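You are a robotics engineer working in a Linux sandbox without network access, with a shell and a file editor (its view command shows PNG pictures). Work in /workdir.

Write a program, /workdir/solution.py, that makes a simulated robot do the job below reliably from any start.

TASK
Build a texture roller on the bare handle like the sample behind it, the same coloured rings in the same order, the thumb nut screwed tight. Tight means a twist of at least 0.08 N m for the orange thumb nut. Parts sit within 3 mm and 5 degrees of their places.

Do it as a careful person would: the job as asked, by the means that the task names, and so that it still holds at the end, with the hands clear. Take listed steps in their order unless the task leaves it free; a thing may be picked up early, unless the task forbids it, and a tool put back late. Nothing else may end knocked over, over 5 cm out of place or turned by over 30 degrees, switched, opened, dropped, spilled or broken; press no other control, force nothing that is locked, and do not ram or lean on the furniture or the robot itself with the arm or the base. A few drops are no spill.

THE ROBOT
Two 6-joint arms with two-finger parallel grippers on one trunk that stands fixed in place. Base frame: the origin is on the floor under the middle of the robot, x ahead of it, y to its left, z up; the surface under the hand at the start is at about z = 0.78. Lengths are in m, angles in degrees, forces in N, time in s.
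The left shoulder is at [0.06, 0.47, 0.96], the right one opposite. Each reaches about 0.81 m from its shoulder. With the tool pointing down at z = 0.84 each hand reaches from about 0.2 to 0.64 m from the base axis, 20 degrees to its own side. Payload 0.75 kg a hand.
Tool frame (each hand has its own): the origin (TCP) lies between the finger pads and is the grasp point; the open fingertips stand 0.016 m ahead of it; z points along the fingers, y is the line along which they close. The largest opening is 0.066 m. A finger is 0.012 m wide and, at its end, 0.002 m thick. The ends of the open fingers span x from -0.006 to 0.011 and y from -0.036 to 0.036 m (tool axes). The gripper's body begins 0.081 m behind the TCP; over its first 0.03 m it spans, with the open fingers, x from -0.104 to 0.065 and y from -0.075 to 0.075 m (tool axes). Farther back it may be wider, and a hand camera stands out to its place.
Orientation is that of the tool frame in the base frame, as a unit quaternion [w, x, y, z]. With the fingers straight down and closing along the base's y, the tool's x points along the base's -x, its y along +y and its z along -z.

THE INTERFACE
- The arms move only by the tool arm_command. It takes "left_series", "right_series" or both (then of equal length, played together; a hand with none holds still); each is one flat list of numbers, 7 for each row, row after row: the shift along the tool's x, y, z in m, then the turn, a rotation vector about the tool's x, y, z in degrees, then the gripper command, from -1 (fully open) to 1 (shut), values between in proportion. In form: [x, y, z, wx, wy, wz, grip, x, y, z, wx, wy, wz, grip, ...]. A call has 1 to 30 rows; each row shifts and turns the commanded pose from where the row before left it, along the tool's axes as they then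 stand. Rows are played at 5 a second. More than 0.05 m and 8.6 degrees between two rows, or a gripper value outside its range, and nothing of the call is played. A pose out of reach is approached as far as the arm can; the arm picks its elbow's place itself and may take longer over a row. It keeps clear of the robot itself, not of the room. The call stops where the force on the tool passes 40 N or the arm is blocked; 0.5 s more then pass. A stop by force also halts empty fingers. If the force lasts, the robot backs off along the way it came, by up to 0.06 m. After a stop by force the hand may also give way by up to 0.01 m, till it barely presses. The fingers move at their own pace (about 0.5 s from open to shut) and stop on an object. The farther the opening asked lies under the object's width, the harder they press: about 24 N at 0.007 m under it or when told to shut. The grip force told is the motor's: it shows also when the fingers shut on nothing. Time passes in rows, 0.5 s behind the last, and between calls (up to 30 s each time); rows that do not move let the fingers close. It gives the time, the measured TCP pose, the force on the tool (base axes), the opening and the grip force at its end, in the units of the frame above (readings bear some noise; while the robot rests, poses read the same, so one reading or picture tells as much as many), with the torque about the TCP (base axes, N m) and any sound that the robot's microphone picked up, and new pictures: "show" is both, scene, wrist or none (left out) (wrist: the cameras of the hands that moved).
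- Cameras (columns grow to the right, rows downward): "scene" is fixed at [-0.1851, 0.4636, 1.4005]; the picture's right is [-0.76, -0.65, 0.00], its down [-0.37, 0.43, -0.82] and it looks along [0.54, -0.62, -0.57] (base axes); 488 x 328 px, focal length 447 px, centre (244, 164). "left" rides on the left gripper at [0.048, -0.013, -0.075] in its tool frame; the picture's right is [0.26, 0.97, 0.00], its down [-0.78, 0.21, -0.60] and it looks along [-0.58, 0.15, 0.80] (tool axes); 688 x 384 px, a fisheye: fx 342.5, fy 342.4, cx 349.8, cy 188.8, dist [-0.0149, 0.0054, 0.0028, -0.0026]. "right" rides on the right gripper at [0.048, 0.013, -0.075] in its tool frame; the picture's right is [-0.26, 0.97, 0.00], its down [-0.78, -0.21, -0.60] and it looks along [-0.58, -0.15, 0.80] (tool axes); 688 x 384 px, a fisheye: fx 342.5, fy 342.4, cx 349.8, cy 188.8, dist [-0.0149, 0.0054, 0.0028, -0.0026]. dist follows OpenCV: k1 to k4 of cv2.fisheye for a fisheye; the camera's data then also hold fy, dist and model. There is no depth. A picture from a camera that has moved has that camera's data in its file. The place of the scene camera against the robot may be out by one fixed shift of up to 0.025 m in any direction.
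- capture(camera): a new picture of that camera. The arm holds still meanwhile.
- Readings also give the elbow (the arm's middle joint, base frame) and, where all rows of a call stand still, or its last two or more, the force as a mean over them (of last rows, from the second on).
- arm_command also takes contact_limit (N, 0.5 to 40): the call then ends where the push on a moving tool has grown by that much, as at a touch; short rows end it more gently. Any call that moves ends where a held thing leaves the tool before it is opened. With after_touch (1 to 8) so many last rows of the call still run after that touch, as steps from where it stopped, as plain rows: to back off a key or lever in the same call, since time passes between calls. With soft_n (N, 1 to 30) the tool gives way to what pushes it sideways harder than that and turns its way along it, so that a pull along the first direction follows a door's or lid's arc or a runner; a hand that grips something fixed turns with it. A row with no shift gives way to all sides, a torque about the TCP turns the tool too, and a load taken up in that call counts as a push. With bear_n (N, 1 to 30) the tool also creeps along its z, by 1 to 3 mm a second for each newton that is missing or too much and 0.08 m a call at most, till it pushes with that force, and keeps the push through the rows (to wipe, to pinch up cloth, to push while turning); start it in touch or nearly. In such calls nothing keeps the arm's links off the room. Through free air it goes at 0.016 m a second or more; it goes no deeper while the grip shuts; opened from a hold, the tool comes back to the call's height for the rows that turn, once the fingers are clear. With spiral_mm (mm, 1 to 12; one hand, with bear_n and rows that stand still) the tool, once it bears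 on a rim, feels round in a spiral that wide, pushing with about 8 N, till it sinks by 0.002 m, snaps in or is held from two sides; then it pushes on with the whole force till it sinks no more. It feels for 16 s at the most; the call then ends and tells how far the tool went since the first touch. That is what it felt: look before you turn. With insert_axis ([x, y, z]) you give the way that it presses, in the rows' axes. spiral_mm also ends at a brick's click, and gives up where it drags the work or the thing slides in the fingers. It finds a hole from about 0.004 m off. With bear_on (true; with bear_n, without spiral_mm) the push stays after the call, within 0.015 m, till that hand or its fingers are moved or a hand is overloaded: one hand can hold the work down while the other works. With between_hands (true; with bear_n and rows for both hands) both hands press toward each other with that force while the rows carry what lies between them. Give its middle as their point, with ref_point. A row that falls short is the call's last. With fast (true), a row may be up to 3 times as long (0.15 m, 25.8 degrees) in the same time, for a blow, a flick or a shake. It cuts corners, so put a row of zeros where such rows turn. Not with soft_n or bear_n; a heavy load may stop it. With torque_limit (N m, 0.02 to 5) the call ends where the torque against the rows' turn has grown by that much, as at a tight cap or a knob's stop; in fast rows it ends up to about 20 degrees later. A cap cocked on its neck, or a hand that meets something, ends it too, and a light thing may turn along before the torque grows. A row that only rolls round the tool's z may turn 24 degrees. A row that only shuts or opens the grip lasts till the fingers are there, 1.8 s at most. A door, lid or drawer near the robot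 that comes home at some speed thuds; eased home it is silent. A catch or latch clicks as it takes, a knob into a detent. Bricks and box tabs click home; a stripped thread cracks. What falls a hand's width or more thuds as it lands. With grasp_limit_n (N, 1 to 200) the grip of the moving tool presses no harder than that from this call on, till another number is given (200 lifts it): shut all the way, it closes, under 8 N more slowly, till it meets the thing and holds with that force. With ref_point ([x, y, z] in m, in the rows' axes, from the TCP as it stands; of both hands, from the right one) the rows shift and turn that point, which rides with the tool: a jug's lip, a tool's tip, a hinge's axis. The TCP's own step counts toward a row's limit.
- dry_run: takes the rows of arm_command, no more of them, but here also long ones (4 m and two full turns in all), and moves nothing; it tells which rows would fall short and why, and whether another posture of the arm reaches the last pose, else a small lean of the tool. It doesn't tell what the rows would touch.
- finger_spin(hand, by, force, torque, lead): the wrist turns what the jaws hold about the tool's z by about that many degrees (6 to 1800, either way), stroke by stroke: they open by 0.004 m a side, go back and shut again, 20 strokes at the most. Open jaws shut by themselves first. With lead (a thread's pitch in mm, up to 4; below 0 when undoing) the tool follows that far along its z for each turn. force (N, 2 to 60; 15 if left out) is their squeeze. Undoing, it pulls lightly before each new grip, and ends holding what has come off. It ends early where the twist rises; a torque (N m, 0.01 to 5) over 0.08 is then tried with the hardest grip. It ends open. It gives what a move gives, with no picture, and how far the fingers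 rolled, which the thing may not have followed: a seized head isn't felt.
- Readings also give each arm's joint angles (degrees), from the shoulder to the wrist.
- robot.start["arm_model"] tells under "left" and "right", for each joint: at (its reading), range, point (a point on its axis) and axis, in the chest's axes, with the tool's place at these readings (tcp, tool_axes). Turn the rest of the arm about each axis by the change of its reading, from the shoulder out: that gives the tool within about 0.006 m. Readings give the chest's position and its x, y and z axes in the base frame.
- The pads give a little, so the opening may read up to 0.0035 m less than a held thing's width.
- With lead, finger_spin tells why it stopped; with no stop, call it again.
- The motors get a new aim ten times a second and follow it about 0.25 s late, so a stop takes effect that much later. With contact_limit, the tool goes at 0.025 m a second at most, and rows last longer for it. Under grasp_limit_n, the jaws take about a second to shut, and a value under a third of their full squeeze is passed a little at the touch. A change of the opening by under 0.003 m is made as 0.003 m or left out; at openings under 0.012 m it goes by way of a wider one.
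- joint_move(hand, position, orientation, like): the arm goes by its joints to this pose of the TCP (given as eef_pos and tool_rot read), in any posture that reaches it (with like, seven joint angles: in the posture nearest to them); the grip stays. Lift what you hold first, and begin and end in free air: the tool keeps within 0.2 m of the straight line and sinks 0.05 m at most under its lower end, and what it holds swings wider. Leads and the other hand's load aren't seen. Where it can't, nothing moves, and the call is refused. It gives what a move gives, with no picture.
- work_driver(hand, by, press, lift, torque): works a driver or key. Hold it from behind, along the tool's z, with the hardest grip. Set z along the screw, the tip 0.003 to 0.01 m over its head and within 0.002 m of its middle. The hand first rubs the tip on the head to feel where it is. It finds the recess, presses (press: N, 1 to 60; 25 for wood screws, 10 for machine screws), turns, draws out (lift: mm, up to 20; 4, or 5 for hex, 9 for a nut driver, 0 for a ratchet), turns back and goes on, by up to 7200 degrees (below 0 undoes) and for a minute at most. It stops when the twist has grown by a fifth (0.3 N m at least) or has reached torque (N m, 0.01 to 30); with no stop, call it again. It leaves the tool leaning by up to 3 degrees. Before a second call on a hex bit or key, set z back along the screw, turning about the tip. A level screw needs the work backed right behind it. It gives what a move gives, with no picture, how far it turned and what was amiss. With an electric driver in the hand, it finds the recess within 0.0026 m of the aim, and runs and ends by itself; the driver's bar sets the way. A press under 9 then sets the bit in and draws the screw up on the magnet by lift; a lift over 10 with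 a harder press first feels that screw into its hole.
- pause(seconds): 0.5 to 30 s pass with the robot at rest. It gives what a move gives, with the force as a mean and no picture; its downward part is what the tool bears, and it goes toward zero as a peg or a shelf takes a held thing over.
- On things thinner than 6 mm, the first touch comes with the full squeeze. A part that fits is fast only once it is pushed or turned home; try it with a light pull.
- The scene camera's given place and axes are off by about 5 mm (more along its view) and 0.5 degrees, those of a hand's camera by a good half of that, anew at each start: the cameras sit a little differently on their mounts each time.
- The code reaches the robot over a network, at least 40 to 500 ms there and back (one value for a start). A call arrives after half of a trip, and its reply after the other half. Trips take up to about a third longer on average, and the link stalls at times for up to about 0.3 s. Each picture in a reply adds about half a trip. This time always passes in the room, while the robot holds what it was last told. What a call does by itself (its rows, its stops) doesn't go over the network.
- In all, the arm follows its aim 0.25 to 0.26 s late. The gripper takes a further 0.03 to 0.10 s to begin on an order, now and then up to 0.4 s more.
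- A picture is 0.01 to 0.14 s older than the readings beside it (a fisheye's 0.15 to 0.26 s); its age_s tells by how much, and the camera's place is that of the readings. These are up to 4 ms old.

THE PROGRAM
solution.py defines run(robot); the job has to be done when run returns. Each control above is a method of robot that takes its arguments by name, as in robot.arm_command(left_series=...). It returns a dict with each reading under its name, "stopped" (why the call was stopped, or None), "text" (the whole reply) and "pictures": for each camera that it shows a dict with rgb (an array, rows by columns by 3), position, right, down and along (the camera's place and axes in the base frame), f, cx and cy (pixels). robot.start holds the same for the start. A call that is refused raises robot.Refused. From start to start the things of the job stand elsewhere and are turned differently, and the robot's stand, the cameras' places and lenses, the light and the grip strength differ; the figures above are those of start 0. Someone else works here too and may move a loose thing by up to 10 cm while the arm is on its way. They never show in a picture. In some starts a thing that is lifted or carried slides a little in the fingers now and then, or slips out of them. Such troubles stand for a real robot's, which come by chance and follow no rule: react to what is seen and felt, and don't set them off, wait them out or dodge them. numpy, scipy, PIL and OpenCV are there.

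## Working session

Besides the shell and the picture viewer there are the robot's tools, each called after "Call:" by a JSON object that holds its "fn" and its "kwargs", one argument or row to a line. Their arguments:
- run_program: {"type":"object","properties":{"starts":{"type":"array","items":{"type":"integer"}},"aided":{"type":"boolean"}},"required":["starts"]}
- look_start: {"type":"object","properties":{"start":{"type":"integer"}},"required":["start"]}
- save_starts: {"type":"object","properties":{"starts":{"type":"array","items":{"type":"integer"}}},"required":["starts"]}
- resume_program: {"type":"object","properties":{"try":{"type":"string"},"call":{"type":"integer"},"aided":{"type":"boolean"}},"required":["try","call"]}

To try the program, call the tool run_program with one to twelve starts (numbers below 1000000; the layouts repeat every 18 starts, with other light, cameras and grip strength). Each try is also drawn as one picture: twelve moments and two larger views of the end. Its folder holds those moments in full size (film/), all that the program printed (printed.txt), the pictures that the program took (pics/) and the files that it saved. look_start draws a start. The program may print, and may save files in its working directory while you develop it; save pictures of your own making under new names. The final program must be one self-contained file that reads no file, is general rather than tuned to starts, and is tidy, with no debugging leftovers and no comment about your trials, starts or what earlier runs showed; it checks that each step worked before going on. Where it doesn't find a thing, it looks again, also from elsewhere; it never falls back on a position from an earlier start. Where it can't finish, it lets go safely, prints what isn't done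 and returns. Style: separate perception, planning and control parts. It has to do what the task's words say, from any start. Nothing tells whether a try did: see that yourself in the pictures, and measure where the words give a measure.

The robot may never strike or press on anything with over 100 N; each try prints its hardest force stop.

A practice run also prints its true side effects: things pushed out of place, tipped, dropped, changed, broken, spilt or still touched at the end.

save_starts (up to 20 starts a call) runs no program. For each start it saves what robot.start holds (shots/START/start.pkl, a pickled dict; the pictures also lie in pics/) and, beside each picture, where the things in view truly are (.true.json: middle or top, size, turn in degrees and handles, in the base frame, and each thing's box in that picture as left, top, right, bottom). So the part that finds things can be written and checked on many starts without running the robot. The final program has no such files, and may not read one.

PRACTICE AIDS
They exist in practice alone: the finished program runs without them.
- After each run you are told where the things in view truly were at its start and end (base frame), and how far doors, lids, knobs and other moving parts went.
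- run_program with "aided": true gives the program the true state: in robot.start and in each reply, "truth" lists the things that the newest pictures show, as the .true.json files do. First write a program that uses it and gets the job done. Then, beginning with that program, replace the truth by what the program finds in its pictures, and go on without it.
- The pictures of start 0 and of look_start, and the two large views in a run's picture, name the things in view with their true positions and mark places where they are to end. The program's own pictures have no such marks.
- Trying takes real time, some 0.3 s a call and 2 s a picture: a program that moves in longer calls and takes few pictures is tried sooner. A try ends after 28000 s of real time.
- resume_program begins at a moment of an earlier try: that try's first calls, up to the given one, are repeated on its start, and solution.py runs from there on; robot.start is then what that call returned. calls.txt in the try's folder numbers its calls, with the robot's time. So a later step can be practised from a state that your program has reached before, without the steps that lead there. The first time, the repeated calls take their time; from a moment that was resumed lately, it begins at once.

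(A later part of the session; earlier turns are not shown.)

View /workdir/v/a.png

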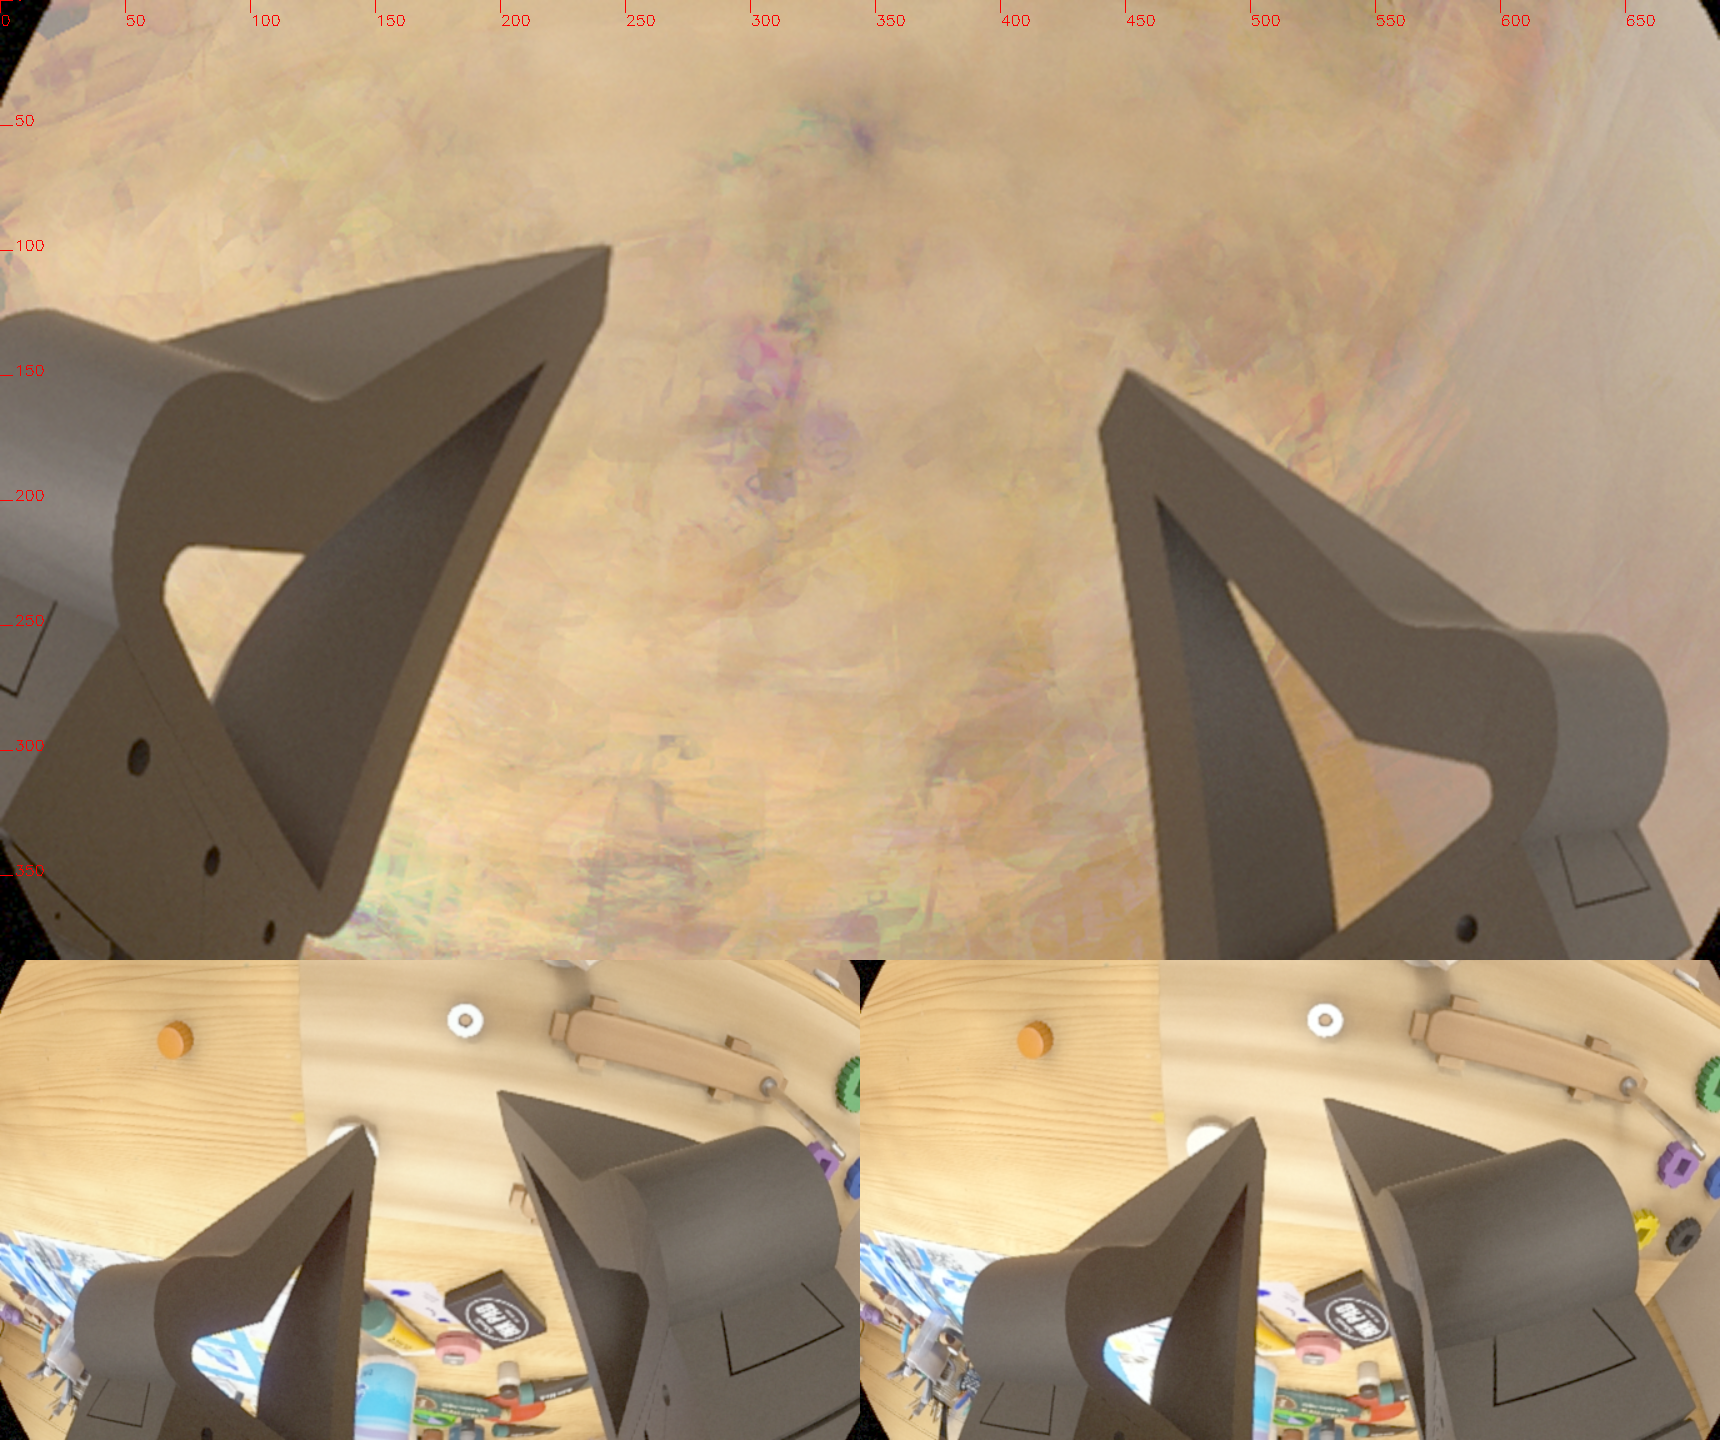

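```bash
cd /workdir && ls && ls runs && cat exlib.py kin.py vis0.py
```

```text
__pycache__
an1.py
an2.py
an3.py
an4.py
an5.py
an6.py
an7.py
an8.py
crop.py
exlib.py
kin.py
mont.py
pics
plot.py
poses0.pkl
poses1.pkl
runs
shots
solution.py
start0
v
vis0.py
002_start0
003_start0
004_start1
005_start1
import numpy as np, pickle, os, time
from scipy.spatial.transform import Rotation as Rot
def q2R(q): return Rot.from_quat([q[1],q[2],q[3],q[0]]).as_matrix()
def R2q(R):
    q=Rot.from_matrix(R).as_quat(); return [q[3],q[0],q[1],q[2]]
DOWN=np.diag([-1.,1,-1])
def tool(yaw,pitch=0,roll=0):
    return Rot.from_euler('z',yaw,degrees=True).as_matrix()@DOWN@Rot.from_euler('y',pitch,degrees=True).as_matrix()@Rot.from_euler('x',roll,degrees=True).as_matrix()
class Ex:
    def __init__(s,robot):
        s.robot=robot; st=s.last=robot.start
        s.cmd={h:(np.array(st[h+'_eef_pos']),q2R(st[h+'_tool_rot'])) for h in('left','right')}
        s.log=[]; s.g={'left':-1,'right':-1}
        s.truth={t['name']:t for t in st.get('truth',[])}
    def rec(s,h,r,tag=''):
        d={k:v for k,v in r.items() if k!='text'}; d['hand']=h; d['cmd']=s.cmd[h]; d['tag']=tag; d['g']=s.g[h]
        s.log.append(d); return d
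    def go(s,h,p,R,g=None,show='none',still=1,tag='',step=0.03,minrows=1,**kw):
        if g is not None: s.g[h]=g
        g=s.g[h]
        p0,R0=s.cmd[h]; p=np.array(p,float)
        rv=Rot.from_matrix(R0.T@R).as_rotvec()
        n=max(minrows,int(np.ceil(max(np.linalg.norm(p-p0)/step,np.degrees(np.linalg.norm(rv))/8))))
        rows=[];Rk=R0
        for k in range(n):
            rows+=list(Rk.T@(p-p0)/n)+list(np.degrees(rv)/n)+[g]
            Rk=Rk@Rot.from_rotvec(rv/n).as_matrix()
        rows+=([0]*6+[g])*still
        r=s.robot.arm_command(**{h+'_series':[float(x) for x in rows]},show=show,**kw)
        s.cmd[h]=(p,R); s.last=r
        e=np.array(r[h+'_eef_pos'])-p
        er=Rot.from_matrix(q2R(r[h+'_tool_rot'])@R.T).as_rotvec(degrees=True)
        print(tag,h,p.round(4),'err',np.round(e*1000,1),np.round(er,1),r['stopped'],r[h+'_force'],r[h+'_joint angles'],r[h+'_grip_width'],r['time_s'])
        s.rec(h,r,tag)
        return r
    def shot(s,h,cam=None):
        r=s.robot.capture(camera=cam or h); s.log[-1]['pic']=r['pictures'][cam or h]; s.log[-1]['truth']=r.get('truth'); return r
    def save(s):
        pickle.dump(dict(start=s.robot.start,log=s.log),open('log.pkl','wb'))
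import numpy as np
from scipy.spatial.transform import Rotation as Rot
J6=[0,1,3,4,5,6]
def rodr(w):
    t=np.linalg.norm(w)
    if t<1e-12: return np.eye(3)
    k=w/t; K=np.array([[0,-k[2],k[1]],[k[2],0,-k[0]],[-k[1],k[0],0]])
    return np.eye(3)+np.sin(t)*K+(1-np.cos(t))*K@K
def logR(R): return Rot.from_matrix(R).as_rotvec()
def mkT(R,p):
    T=np.eye(4);T[:3,:3]=R;T[:3,3]=p;return T
def inv(T): return mkT(T[:3,:3].T,-T[:3,:3].T@T[:3,3])
def q2R(q): return Rot.from_quat([q[1],q[2],q[3],q[0]]).as_matrix()
def ortho(R):
    u,_,v=np.linalg.svd(R);return u@v
class Chain:
    def __init__(s,st,h):
        m=st['arm_model'][h]; c=np.array(st['chest position'])
        s.q0=np.radians(m['at'])[J6]; s.pt=np.array(m['point'])[J6]+c
        a=np.array(m['axis'])[J6]; s.ax=a/np.linalg.norm(a,axis=1)[:,None]
        s.T0=mkT(ortho(np.array(m['tool_axes']).T),np.array(m['tcp'])+c)
    def fk(s,q,jac=False):
        T=np.eye(4);A=[];P=[]
        for a,p,d in zip(s.ax,s.pt,q-s.q0):
            A.append(T[:3,:3]@a);P.append(T[:3,:3]@p+T[:3,3])
            R=rodr(a*d);T=T@mkT(R,p-R@p)
        T=T@s.T0
        if not jac: return T
        A=np.array(A);P=np.array(P)
        return T,np.vstack([np.cross(A,T[:3,3]-P).T,A.T]),A,P
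    def ik(s,T,q):
        q=q.copy()
        for i in range(30):
            F,J,_,_=s.fk(q,True)
            e=np.r_[T[:3,3]-F[:3,3],logR(T[:3,:3]@F[:3,:3].T)]
            if np.abs(e).max()<1e-7:break
            q+=np.linalg.solve(J.T@J+1e-7*np.eye(6),J.T@e)
        return q
def readT(d,h): return mkT(q2R(d[h+'_tool_rot']),d[h+'_eef_pos'])
def readq(d,h): return np.radians(d[h+'_joint angles'])[J6]
def camT(p): return mkT(ortho(np.array([p['right'],p['down'],p['along']]).T),p['position'])
def bestq(C,d,h):
    """joint angles from all readings"""
    q0=readq(d,h);T=readT(d,h);F,J,A,P=C.fk(q0,True)
    e=np.r_[T[:3,3]-F[:3,3],logR(T[:3,:3]@F[:3,:3].T)]
    W=np.r_[[1/1e-4]*3,[1/1.2e-3]*3]
    Je=np.zeros((3,6));Je[:,:2]=np.cross(A[:2],P[2]-P[:2]).T
    M=np.vstack([J*W[:,None],np.eye(6)/6e-4]);b=np.r_[e*W,np.zeros(6)]
    return q0+np.linalg.lstsq(M,b,rcond=None)[0]
import numpy as np, cv2
from kin import *
K=dict(f=342.5,fy=342.4,cx=349.8,cy=188.8,dist=[-0.0149,0.0054,0.0028,-0.0026])
def proj(P):
    P=np.atleast_2d(P); r=np.hypot(P[:,0],P[:,1])+1e-12; t=np.arctan2(r,P[:,2]); k=K['dist'];t2=t*t
    d=t*(1+t2*(k[0]+t2*(k[1]+t2*(k[2]+t2*k[3]))))/r
    return np.c_[K['f']*d*P[:,0]+K['cx'],K['fy']*d*P[:,1]+K['cy']]
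def rays(uv):
    uv=np.atleast_2d(uv).astype(float);x=(uv[:,0]-K['cx'])/K['f'];y=(uv[:,1]-K['cy'])/K['fy'];d=np.hypot(x,y)+1e-12;t=d.copy();k=K['dist']
    for i in range(6):
        t2=t*t;t=d/(1+t2*(k[0]+t2*(k[1]+t2*(k[2]+t2*k[3]))))
    return np.c_[np.sin(t)*x/d,np.sin(t)*y/d,np.cos(t)]
def tr(T,P): return P@T[:3,:3].T+T[:3,3]
def onplane(Tc,uv,z):
    d=rays(uv)@Tc[:3,:3].T; return Tc[:3,3]+d*((z-Tc[2,3])/d[:,2])[:,None]
def rectify(rgb,Tc,c,z,half,n=500):
    # top view: picture right = -y, up = +x
    a=np.linspace(-half,half,n); Y,X=np.meshgrid(c[1]-a,c[0]-a)
    uv=proj(tr(inv(Tc),np.c_[X.ravel(),Y.ravel(),np.full(X.size,z)])).astype(np.float32).reshape(n,n,2)
    return cv2.remap(rgb,uv[...,0],uv[...,1],cv2.INTER_CUBIC)
def colour_masks(rgb):
    f=cv2.GaussianBlur(rgb.astype(np.float32),(0,0),1)+1; r,g,b=f[...,0],f[...,1],f[...,2]
    return dict(red=(r>2.6*g)&(r>2.6*b)&(r>50),green=(g>1.3*r)&(g>1.3*b)&(g>30),blue=(b>1.7*g)&(b>2*r)&(b>45),
       yellow=(g>0.78*r)&(g>3*b)&(r>70),purple=(b>1.4*g)&(r>1.3*g)&(b>35)&(b>0.8*r),black=(r<75)&(g<75)&(b<75)&(r<1.5*b))
def polyline(pts,z,step,closed=True,margin=0.0):
    P=[];D=[];pts=np.array(pts,float)
    for a,b in zip(pts,np.roll(pts,-1,0)) if closed else zip(pts[:-1],pts[1:]):
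        L=np.linalg.norm(b-a);n=max(1,int(round((L-2*margin)/step)));t=(margin+(L-2*margin)*(np.arange(n)+.5)/n)/L
        P.append(a+t[:,None]*(b-a));D.append(np.tile((b-a)/L,(n,1)))
    P=np.vstack(P);D=np.vstack(D)
    return np.c_[P,np.full(len(P),z)],np.c_[D,np.zeros(len(P))]
def square(h,hy=None):
    hy=hy or h; return np.array([[h,hy],[-h,hy],[-h,-hy],[h,-hy]])
def search(img,uv,nrm,R):
    s=np.arange(-R-1,R+1.01,0.5); tg=np.c_[-nrm[:,1],nrm[:,0]]
    prof=0
    for o in(-.7,0,.7):
        m=(uv[:,None]+s[None,:,None]*nrm[:,None]+o*tg[:,None]).astype(np.float32)
        prof=prof+cv2.remap(img,m[...,0],m[...,1],cv2.INTER_CUBIC)/3
    g=np.linalg.norm(prof[:,2:]-prof[:,:-2],axis=2); s=s[1:-1]
    pk=(g[:,1:-1]>=g[:,:-2])&(g[:,1:-1]>g[:,2:]); sc=np.sqrt(g[:,1:-1])*pk*np.exp(-0.5*(s[1:-1]/(0.7*R))**2)
    k=sc.argmax(1)+1;i=np.arange(len(uv));a,b,c=g[i,k-1],g[i,k],g[i,k+1]
    return s[k]+0.25*(a-c)/np.minimum(a-2*b+c,-1e-6),b*(sc.max(1)>0)
def move(T,x): return mkT(rodr(x[3:])@T[:3,:3],T[:3,3]+x[:3])
def fingermask(rgb):
    g=cv2.GaussianBlur(rgb.max(2),(0,0),1.5); m=(g<85).astype(np.uint8)
    return m
```

```bash
cd /workdir && cat an4.py && cat mont.py crop.py && cat shots/0/pics/000_left.true.json | head -c 5000
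```

```text
from vis0 import *
import pickle
from scipy.optimize import least_squares
np.set_printoptions(linewidth=200,suppress=True,precision=2)
L=pickle.load(open('runs/003_start0/log.pkl','rb'));log=L['log'];st=L['start']
poses,FM=pickle.load(open('poses0.pkl','rb'))
B=np.array([0.368,-0.025,0.789])
RP=dict(green=(-.078,.148),red=(-.078,.228),purple=(0,.148),blue=(0,.228),yellow=(.078,.148),black=(.078,.228))
RP={k:B+[*v,.012] for k,v in RP.items()}
C=Chain(st,'left')
def pred(x,i):
    d=log[i];q=readq(d,'left');T0=camT(d['pic']);F=C.fk(q);X=inv(F)@T0
    return move(C.fk(q+x[:6]),np.r_[x[12:15],0,0,0])@move(np.eye(4),x[6:12])@X
idx=[i for i in poses if i<31]
def res(x):
    o=[]
    for i in idx:
        T=pred(x,i);o+=list((poses[i][:3,3]-T[:3,3])*1000)+list(np.degrees(logR(poses[i][:3,:3]@T[:3,:3].T))*4)
    return np.r_[o,x[:6]/.05,x[6:9]/.002,x[9:12]/.005,x[12:]/.002]
r=least_squares(res,np.zeros(15),loss='soft_l1');x=r.x
print(np.degrees(x[:6]),x[6:9]*1000,np.degrees(x[9:12]),x[12:]*1000)
for i,e in zip(idx,r.fun.reshape(-1,3)[:2*len(idx)].reshape(-1,6)): print(i,e[:3],e[3:]/4)
ims=[]
for i,c in((7,'green'),(8,'red'),(9,'blue'),(10,'black'),(11,'yellow'),(12,'purple')):
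    T=T0=pred(x,i);rgb=log[i]['pic']['rgb'];h='left';img=cv2.GaussianBlur(rgb.astype(np.float32),(0,0),.6)
    P,D=polyline(square(.0084),0,.001,margin=.001); P=np.vstack([P+p for p in RP.values()]);D=np.vstack([D]*6)
    for R in(12,10,8,5,4,3,2,2):
        uv=proj(tr(inv(T),P));t=proj(tr(inv(T),P+1e-4*D))-uv;t/=np.linalg.norm(t,axis=1)[:,None];n=np.c_[-t[:,1],t[:,0]]
        ok=(uv[:,0]>5)&(uv[:,0]<682)&(uv[:,1]>4)&(uv[:,1]<378);ok[ok]=FM[h][uv[ok,1].astype(int),uv[ok,0].astype(int)]==0
        off,g=search(img,uv[ok],n[ok],R);tgt=(uv[ok]*n[ok]).sum(1)+off;w=np.minimum(g/10,1)
        r=least_squares(lambda x:np.r_[w*((proj(tr(inv(move(T,x)),P[ok]))*n[ok]).sum(1)-tgt),(x[:3]+T[:3,3]-T0[:3,3])/.001,(x[3:]+logR(T[:3,:3]@T0[:3,:3].T))/.002],np.zeros(6),loss='cauchy',f_scale=R/4)
        T=move(T,r.x)
    poses[i]=T
    im=rectify(log[i]['pic']['rgb'],poses[i],RP[c],RP[c][2],.025,601)
    cv2.circle(im,(300,300),270,(255,255,255),1);cv2.rectangle(im,(199,199),(401,401),(255,255,255),1);ims.append(im[...,::-1])
cv2.imwrite('v/a.png',np.vstack([np.hstack(ims[i:i+3]) for i in range(0,len(ims),3)]))
pickle.dump((poses,FM),open('poses1.pkl','wb'))
ims=[]
for i in (26,22,21,20,19,23):
    T=poses.get(i,pred(x,i))
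    ims.append(np.rot90(rectify(log[i]['pic']['rgb'],T,B+[0.02,-0.025,0],.803,.11,661))[...,::-1])
cv2.imwrite('v/b.png',np.vstack([np.hstack(ims[i:i+3]) for i in range(0,len(ims),3)]))
import sys, cv2, numpy as np
def mont(files,out,cols,scale=1.0):
    ims=[cv2.imread(f) for f in files]
    h=max(i.shape[0] for i in ims); w=max(i.shape[1] for i in ims)
    rows=(len(ims)+cols-1)//cols
    M=np.zeros((rows*h,cols*w,3),np.uint8)
    for k,i in enumerate(ims):
        M[k//cols*h:k//cols*h+i.shape[0],k%cols*w:k%cols*w+i.shape[1]]=i
    if scale!=1: M=cv2.resize(M,None,fx=scale,fy=scale,interpolation=cv2.INTER_CUBIC if scale>1 else cv2.INTER_AREA)
    cv2.imwrite(out,M)
if __name__=='__main__':
    mont(sys.argv[4:],sys.argv[1],int(sys.argv[2]),float(sys.argv[3]))
import sys,cv2,numpy as np
# usage: out size cols  file:cx:cy:r ...
out=sys.argv[1]; S=int(sys.argv[2]); cols=int(sys.argv[3]); T=[]
for a in sys.argv[4:]:
    f,cx,cy,r=a.split(':'); cx,cy,r=float(cx),float(cy),float(r)
    im=cv2.imread(f); k=S/(2*r)
    M=np.array([[k,0,S/2-k*cx],[0,k,S/2-k*cy]])
    T.append(cv2.warpAffine(im,M,(S,S),flags=cv2.INTER_CUBIC))
while len(T)%cols: T.append(T[0]*0)
cv2.imwrite(out,np.vstack([np.hstack(T[i:i+cols]) for i in range(0,len(T),cols)]))
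{"time_s": 0.0, "things": [{"name": "square core", "centre": [0.266, -0.146, 0.822], "size": [0.036, 0.036, 0.065], "yaw": -45.0, "tilt": 0, "foot_top_z": [0.789, 0.854], "box": [113, -80, 190, -22]}, {"name": "blue texture ring", "centre": [0.368, 0.203, 0.795], "size": [0.045, 0.045, 0.012], "yaw": -90.0, "tilt": 0, "foot_top_z": [0.789, 0.801], "box": [444, 95, 486, 136]}, {"name": "yellow texture ring", "centre": [0.446, 0.123, 0.795], "size": [0.045, 0.045, 0.012], "yaw": -90.0, "tilt": 0, "foot_top_z": [0.789, 0.801], "box": [356, 133, 397, 171]}, {"name": "red texture ring", "centre": [0.29, 0.203, 0.795], "size": [0.045, 0.045, 0.012], "yaw": -90.0, "tilt": 0, "foot_top_z": [0.789, 0.801], "box": [471, 31, 519, 80]}, {"name": "green texture ring", "centre": [0.29, 0.123, 0.795], "size": [0.045, 0.045, 0.012], "yaw": -90.0, "tilt": 0, "foot_top_z": [0.789, 0.801], "box": [404, 4, 457, 55]}, {"name": "black texture ring", "centre": [0.446, 0.203, 0.795], "size": [0.045, 0.045, 0.012], "yaw": -90.0, "tilt": 0, "foot_top_z": [0.789, 0.801], "box": [417, 148, 448, 183]}, {"name": "white end disc", "centre": [0.418, -0.257, 0.799], "size": [0.036, 0.036, 0.005], "yaw": -90.0, "tilt": 0, "foot_top_z": [0.797, 0.802], "box": [56, 57, 88, 94]}, {"name": "steel washer", "centre": [0.323, -0.193, 0.798], "size": [0.02, 0.02, 0.003], "yaw": -90.0, "tilt": 0, "foot_top_z": [0.797, 0.8], "box": [102, -15, 127, 12]}, {"name": "orange thumb nut", "centre": [0.349, -0.396, 0.787], "size": [0.026, 0.026, 0.014], "yaw": -26.0, "tilt": 0, "foot_top_z": [0.78, 0.794], "box": [-13, -4, 17, 35]}, {"name": "bare roller handle", "centre": [0.318, -0.053, 0.84], "size": [0.165, 0.028, 0.102], "yaw": -90.0, "tilt": 0, "foot_top_z": [0.789, 0.891], "box": [149, -34, 334, 75]}, {"name": "sample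 roller", "centre": [0.446, -0.049, 0.842], "size": [0.173, 0.045, 0.106], "yaw": -90.0, "tilt": 0, "foot_top_z": [0.789, 0.895], "box": [154, 87, 306, 202]}, {"name": "roller board", "centre": [0.368, -0.025, 0.79], "size": [0.54, 0.24, 0.019], "yaw": -90.0, "tilt": 0, "foot_top_z": [0.78, 0.799], "box": [-5, -129, 550, 191]}, {"name": "purple texture ring", "centre": [0.368, 0.123, 0.795], "size": [0.045, 0.045, 0.012], "yaw": -90.0, "tilt": 0, "foot_top_z": [0.789, 0.801], "box": [379, 73, 424, 118]}, {"name": "black marker", "centre": [0.553, -0.298, 0.788], "size": [0.135, 0.015, 0.015], "yaw": -137.0, "tilt": 0, "foot_top_z": [0.779, 0.796], "box": [35, 116, 60, 139]}, {"name": "black ink pad lid", "centre": [0.593, -0.124, 0.794], "size": [0.092, 0.064, 0.011], "yaw": -138.0, "tilt": 0, "foot_top_z": [0.789, 0.8], "box": [196, 207, 208, 222]}, {"name": "black ink pad", "centre": [0.593, -0.124, 0.787], "size": [0.092, 0.064, 0.014], "yaw": -138.0, "tilt": 0, "foot_top_z": [0.78, 0.794]}]}
```

View /workdir/start0/pics/000_scene.png

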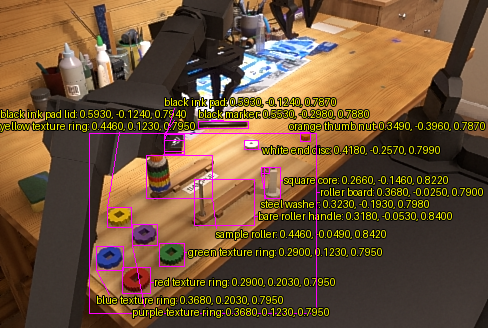

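```bash
cd /workdir && ls runs/003_start0/pics | head -80 && python3 -c "
import pickle,cv2,numpy as np
L=pickle.load(open('runs/003_start0/log.pkl','rb'));log=L['log']
ims=[]
for i,d in enumerate(log):
    if 'pic' in d:
        cv2.imwrite('v/L%03d.png'%i,d['pic']['rgb'][...,::-1]); print(i,d['hand'],d['tag'],d['g'],np.round(d['cmd'][0],3))
" && python3 mont.py v/a.png 3 0.9 v/L007.png v/L013.png v/L019.png v/L020.png v/L022.png v/L025.png v/L100.png v/L105.png v/L112.png
```

```text
000_left.json
000_left.png
000_right.json
000_right.png
000_scene.json
000_scene.png
003_left.json
003_left.png
006_left.json
006_left.png
008_left.json
008_left.png
010_left.json
010_left.png
012_left.json
012_left.png
015_left.json
015_left.png
017_left.json
017_left.png
019_left.json
019_left.png
022_left.json
022_left.png
024_left.json
024_left.png
026_left.json
026_left.png
029_left.json
029_left.png
031_left.json
031_left.png
034_left.json
034_left.png
036_left.json
036_left.png
039_left.json
039_left.png
041_left.json
041_left.png
043_left.json
043_left.png
046_left.json
046_left.png
048_left.json
048_left.png
050_left.json
050_left.png
053_left.json
053_left.png
055_left.json
055_left.png
057_left.json
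057_left.png
060_left.json
060_left.png
062_left.json
062_left.png
064_left.json
064_left.png
068_left.json
068_left.png
070_left.json
070_left.png
072_left.json
072_left.png
074_left.json
074_left.png
077_left.json
077_left.png
079_left.json
079_left.png
081_left.json
081_left.png
083_left.json
083_left.png
085_left.json
085_left.png
088_left.json
088_left.png
1 left fing -1 [0.328 0.145 0.96 ]
2 left fing -0.5 [0.328 0.145 0.96 ]
3 left fing 0 [0.328 0.145 0.96 ]
4 left fing 0.5 [0.328 0.145 0.96 ]
5 left fing 1 [0.328 0.145 0.96 ]
6 left fing -1 [0.328 0.145 0.96 ]
7 left view -1 [0.29  0.123 0.835]
8 left view -1 [0.29  0.203 0.835]
9 left view -1 [0.368 0.203 0.835]
10 left view -1 [0.446 0.203 0.835]
11 left view -1 [0.446 0.123 0.835]
12 left view -1 [0.368 0.123 0.835]
13 left view -1 [0.328 0.165 0.88 ]
14 left view -1 [0.368 0.165 0.88 ]
15 left view -1 [0.368 0.165 0.92 ]
16 left view -1 [0.318 0.125 0.95 ]
17 left view -1 [0.318 0.125 1.05 ]
18 left view -1 [0.298 0.075 0.93 ]
19 left view -1 [0.318 0.015 0.92 ]
20 left view -1 [0.318 0.015 0.92 ]
21 left view -1 [0.318 0.015 0.92 ]
22 left view -1 [0.318 0.015 0.92 ]
23 left view -1 [0.318 0.015 0.92 ]
24 left view -1 [0.318 0.015 0.92 ]
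25 left view -1 [0.318 0.015 0.98 ]
26 left view -1 [ 0.288 -0.025  0.94 ]
27 left view -1 [0.388 0.035 0.94 ]
29 left step -1 [0.32  0.015 0.93 ]
30 left step -1 [0.322 0.015 0.93 ]
31 left step -1 [0.324 0.015 0.93 ]
32 left step -1 [0.326 0.015 0.93 ]
33 left step -1 [0.328 0.015 0.93 ]
34 left step -1 [0.326 0.015 0.93 ]
35 left step -1 [0.324 0.015 0.93 ]
36 left step -1 [0.322 0.015 0.93 ]
37 left step -1 [0.32  0.015 0.93 ]
38 left step -1 [0.318 0.015 0.93 ]
39 left step -1 [0.316 0.015 0.93 ]
40 left step -1 [0.314 0.015 0.93 ]
41 left step -1 [0.312 0.015 0.93 ]
42 left step -1 [0.31  0.015 0.93 ]
43 left step -1 [0.308 0.015 0.93 ]
44 left step -1 [0.31  0.015 0.93 ]
45 left step -1 [0.312 0.015 0.93 ]
46 left step -1 [0.314 0.015 0.93 ]
47 left step -1 [0.316 0.015 0.93 ]
48 left step -1 [0.318 0.015 0.93 ]
49 left step -1 [0.318 0.017 0.93 ]
50 left step -1 [0.318 0.019 0.93 ]
51 left step -1 [0.318 0.021 0.93 ]
52 left step -1 [0.318 0.023 0.93 ]
53 left step -1 [0.318 0.025 0.93 ]
54 left step -1 [0.318 0.023 0.93 ]
55 left step -1 [0.318 0.021 0.93 ]
56 left step -1 [0.318 0.019 0.93 ]
57 left step -1 [0.318 0.017 0.93 ]
58 left step -1 [0.318 0.015 0.93 ]
59 left step -1 [0.318 0.013 0.93 ]
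60 left step -1 [0.318 0.011 0.93 ]
61 left step -1 [0.318 0.009 0.93 ]
62 left step -1 [0.318 0.007 0.93 ]
63 left step -1 [0.318 0.005 0.93 ]
64 left step -1 [0.318 0.007 0.93 ]
65 left step -1 [0.318 0.009 0.93 ]
66 left step -1 [0.318 0.011 0.93 ]
67 left step -1 [0.318 0.013 0.93 ]
68 left step -1 [0.318 0.015 0.93 ]
69 left step -1 [0.318 0.015 0.932]
70 left step -1 [0.318 0.015 0.934]
71 left step -1 [0.318 0.015 0.936]
72 left step -1 [0.318 0.015 0.938]
73 left step -1 [0.318 0.015 0.94 ]
74 left step -1 [0.318 0.015 0.938]
75 left step -1 [0.318 0.015 0.936]
76 left step -1 [0.318 0.015 0.934]
77 left step -1 [0.318 0.015 0.932]
78 left step -1 [0.318 0.015 0.93 ]
79 left step -1 [0.318 0.015 0.928]
80 left step -1 [0.318 0.015 0.926]
81 left step -1 [0.318 0.015 0.924]
82 left step -1 [0.318 0.015 0.922]
83 left step -1 [0.318 0.015 0.92 ]
84 left step -1 [0.318 0.015 0.922]
85 left step -1 [0.318 0.015 0.924]
86 left step -1 [0.318 0.015 0.926]
87 left step -1 [0.318 0.015 0.928]
88 left step -1 [0.318 0.015 0.93 ]
94 right fing -1 [ 0.308 -0.195  0.96 ]
95 right fing -0.5 [ 0.308 -0.195  0.96 ]
96 right fing 0 [ 0.308 -0.195  0.96 ]
97 right fing 0.5 [ 0.308 -0.195  0.96 ]
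98 right fing 1 [ 0.308 -0.195  0.96 ]
99 right fing -1 [ 0.308 -0.195  0.96 ]
100 right view -1 [ 0.318 -0.005  0.92 ]
101 right view -1 [ 0.318 -0.005  0.92 ]
102 right view -1 [ 0.318 -0.005  0.92 ]
103 right view -1 [ 0.318 -0.005  0.92 ]
104 right view -1 [ 0.318 -0.005  0.92 ]
105 right view -1 [ 0.318 -0.005  0.92 ]
106 right view -1 [ 0.318 -0.075  0.96 ]
107 right view -1 [ 0.318 -0.125  1.02 ]
108 right view -1 [ 0.266 -0.146  0.89 ]
109 right view -1 [ 0.266 -0.146  0.89 ]
110 right view -1 [ 0.266 -0.165  0.89 ]
111 right view -1 [ 0.323 -0.225  0.89 ]
112 right view -1 [ 0.323 -0.225  0.82 ]
113 right view -1 [ 0.398 -0.275  0.82 ]
114 right view -1 [ 0.398 -0.175  0.87 ]
115 right view -1 [ 0.368 -0.125  0.89 ]
116 right view -1 [ 0.368 -0.275  0.95 ]
```

View /workdir/v/a.png

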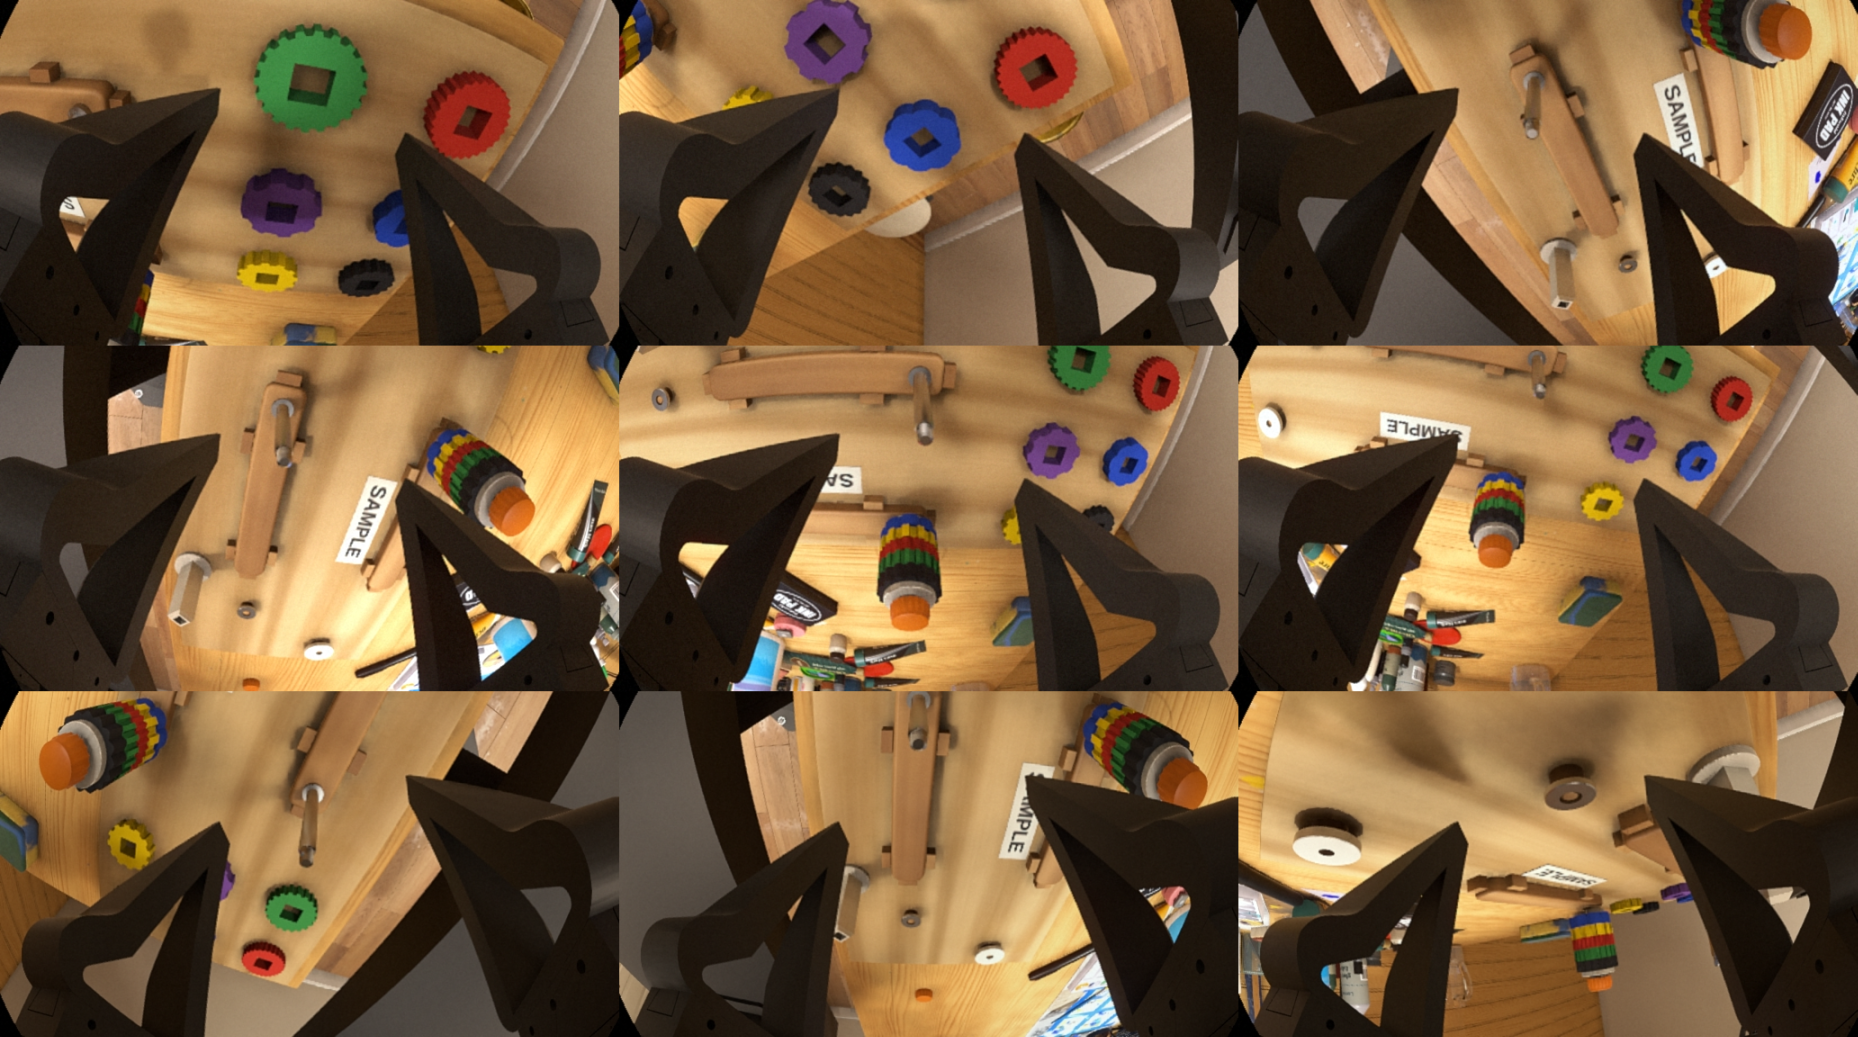

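```bash
cd /workdir && cat an3.py && python3 -c "
import pickle
p,FM=pickle.load(open('poses1.pkl','rb'));print(sorted(p))" && python3 crop.py v/a.png 600 3 v/L020.png:315:90:70 v/L022.png:335:55:70 v/L022.png:322:255:75 v/L020.png:530:150:80 v/L100.png:345:140:70 v/L108.png:340:150:150
```

```text
from vis0 import *
import pickle
from scipy.optimize import least_squares
np.set_printoptions(linewidth=200,suppress=True,precision=2)
L=pickle.load(open('runs/003_start0/log.pkl','rb'));log=L['log']
B=np.array([0.368,-0.025,0.789])
RP=dict(green=(-.078,.148),red=(-.078,.228),purple=(0,.148),blue=(0,.228),yellow=(.078,.148),black=(.078,.228))
RP={k:B+[*v,.012] for k,v in RP.items()}
FM={}
for h,idx in(('left',range(7,28)),('right',range(100,116))):
    m=np.median([cv2.GaussianBlur(log[i]['pic']['rgb'].max(2),(0,0),1) for i in idx],0)
    m=np.percentile([cv2.GaussianBlur(log[i]['pic']['rgb'].max(2),(0,0),1) for i in idx],70,axis=0)
    FM[h]=cv2.dilate((m<115).astype(np.uint8),np.ones((7,7)))
poses={}; ims=[]
corr={'left':np.eye(3),'right':np.eye(3)}
for i in [17,16,15,14,13,12,11,10,9,8,7,1,18,21,22,23,24,25,26,27]+list(range(29,89))+[100,101,102,103]:
    d=log[i];h=d['hand'];rgb=d['pic']['rgb'];T0=camT(d['pic']);M=colour_masks(rgb)
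    obs=[];pts=[]
    for c,p in RP.items():
        n,lab,stt,cen=cv2.connectedComponentsWithStats((M[c]&(FM[h]==0)).astype(np.uint8))
        pc=tr(inv(T0),p[None]-[0,0,.004]);u=proj(pc)[0];rp=342*.0225/np.linalg.norm(pc)
        best=None
        for k in range(1,n):
            if stt[k,4]<0.9*rp*rp or np.linalg.norm(cen[k]-u)>60: continue
            ys,xs=np.nonzero(lab==k)
            if cv2.dilate(FM[h],np.ones((3,3)))[ys,xs].any() or ys.min()==0: continue
            hull=cv2.convexHull(np.c_[xs,ys]);mm=cv2.moments(hull);best=(mm['m10']/mm['m00'],mm['m01']/mm['m00'])
        if best: obs.append(best);pts.append(p-[0,0,.006])
    if len(obs)<2: print(i,'few');continue
    obs=np.array(obs);pts=np.array(pts)
    r=least_squares(lambda x:np.r_[(proj(tr(inv(move(T0,x)),pts))-obs).ravel(),x[:3]/.008,x[3:]/.05],np.zeros(6))
    T=move(T0,r.x);img=cv2.GaussianBlur(rgb.astype(np.float32),(0,0),.6)
    P,D=polyline(square(.0085),0,.001,margin=.001); P=np.vstack([P+p for p in RP.values()]);D=np.vstack([D]*6)
    for R in(5,4,3,2,2):
        uv=proj(tr(inv(T),P));t=proj(tr(inv(T),P+1e-4*D))-uv;t/=np.linalg.norm(t,axis=1)[:,None];n=np.c_[-t[:,1],t[:,0]]
        ok=(uv[:,0]>5)&(uv[:,0]<682)&(uv[:,1]>4)&(uv[:,1]<378);ok[ok]=FM[h][uv[ok,1].astype(int),uv[ok,0].astype(int)]==0
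        off,g=search(img,uv[ok],n[ok],R);tgt=(uv[ok]*n[ok]).sum(1)+off;w=np.minimum(g/10,1)
        r=least_squares(lambda x:np.r_[w*((proj(tr(inv(move(T,x)),P[ok]))*n[ok]).sum(1)-tgt),(x[:3]+T[:3,3]-T0[:3,3])/.03],np.zeros(6),loss='cauchy',f_scale=.5)
        T=move(T,r.x)
    poses[i]=T
    print(i,len(obs),ok.sum(),(T[:3,3]-T0[:3,3])*1000,np.degrees(logR(T[:3,:3]@T0[:3,:3].T)),np.median(np.abs(r.fun[:-3])).round(2))
pickle.dump((poses,FM),open('poses0.pkl','wb'))
for i,c in((7,'green'),(8,'red'),(9,'blue'),(10,'black'),(11,'yellow'),(12,'purple')):
    if i in poses:
        im=rectify(log[i]['pic']['rgb'],poses[i],RP[c],RP[c][2],.025,501)
        cv2.circle(im,(250,250),225,(255,255,255),1);cv2.rectangle(im,(165,165),(335,335),(255,255,255),1);ims.append(im[...,::-1])
while len(ims)%3: ims.append(ims[0]*0)
cv2.imwrite('v/a.png',np.vstack([np.hstack(ims[i:i+3]) for i in range(0,len(ims),3)]))
[1, 7, 8, 9, 10, 11, 12, 13, 14, 15, 16, 17, 18, 21, 22, 23, 24, 25, 26, 27, 29, 30, 31, 32, 33, 34, 35, 36, 37, 38, 39, 40, 41, 42, 43, 44, 45, 46, 47, 48, 49, 50, 51, 52, 53, 54, 55, 56, 57, 58, 59, 60, 61, 62, 63, 64, 65, 66, 67, 68, 69, 70, 71, 72, 73, 74, 75, 76, 77, 78, 79, 80, 81, 82, 83, 84, 85, 86, 87, 88, 100, 101]
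```

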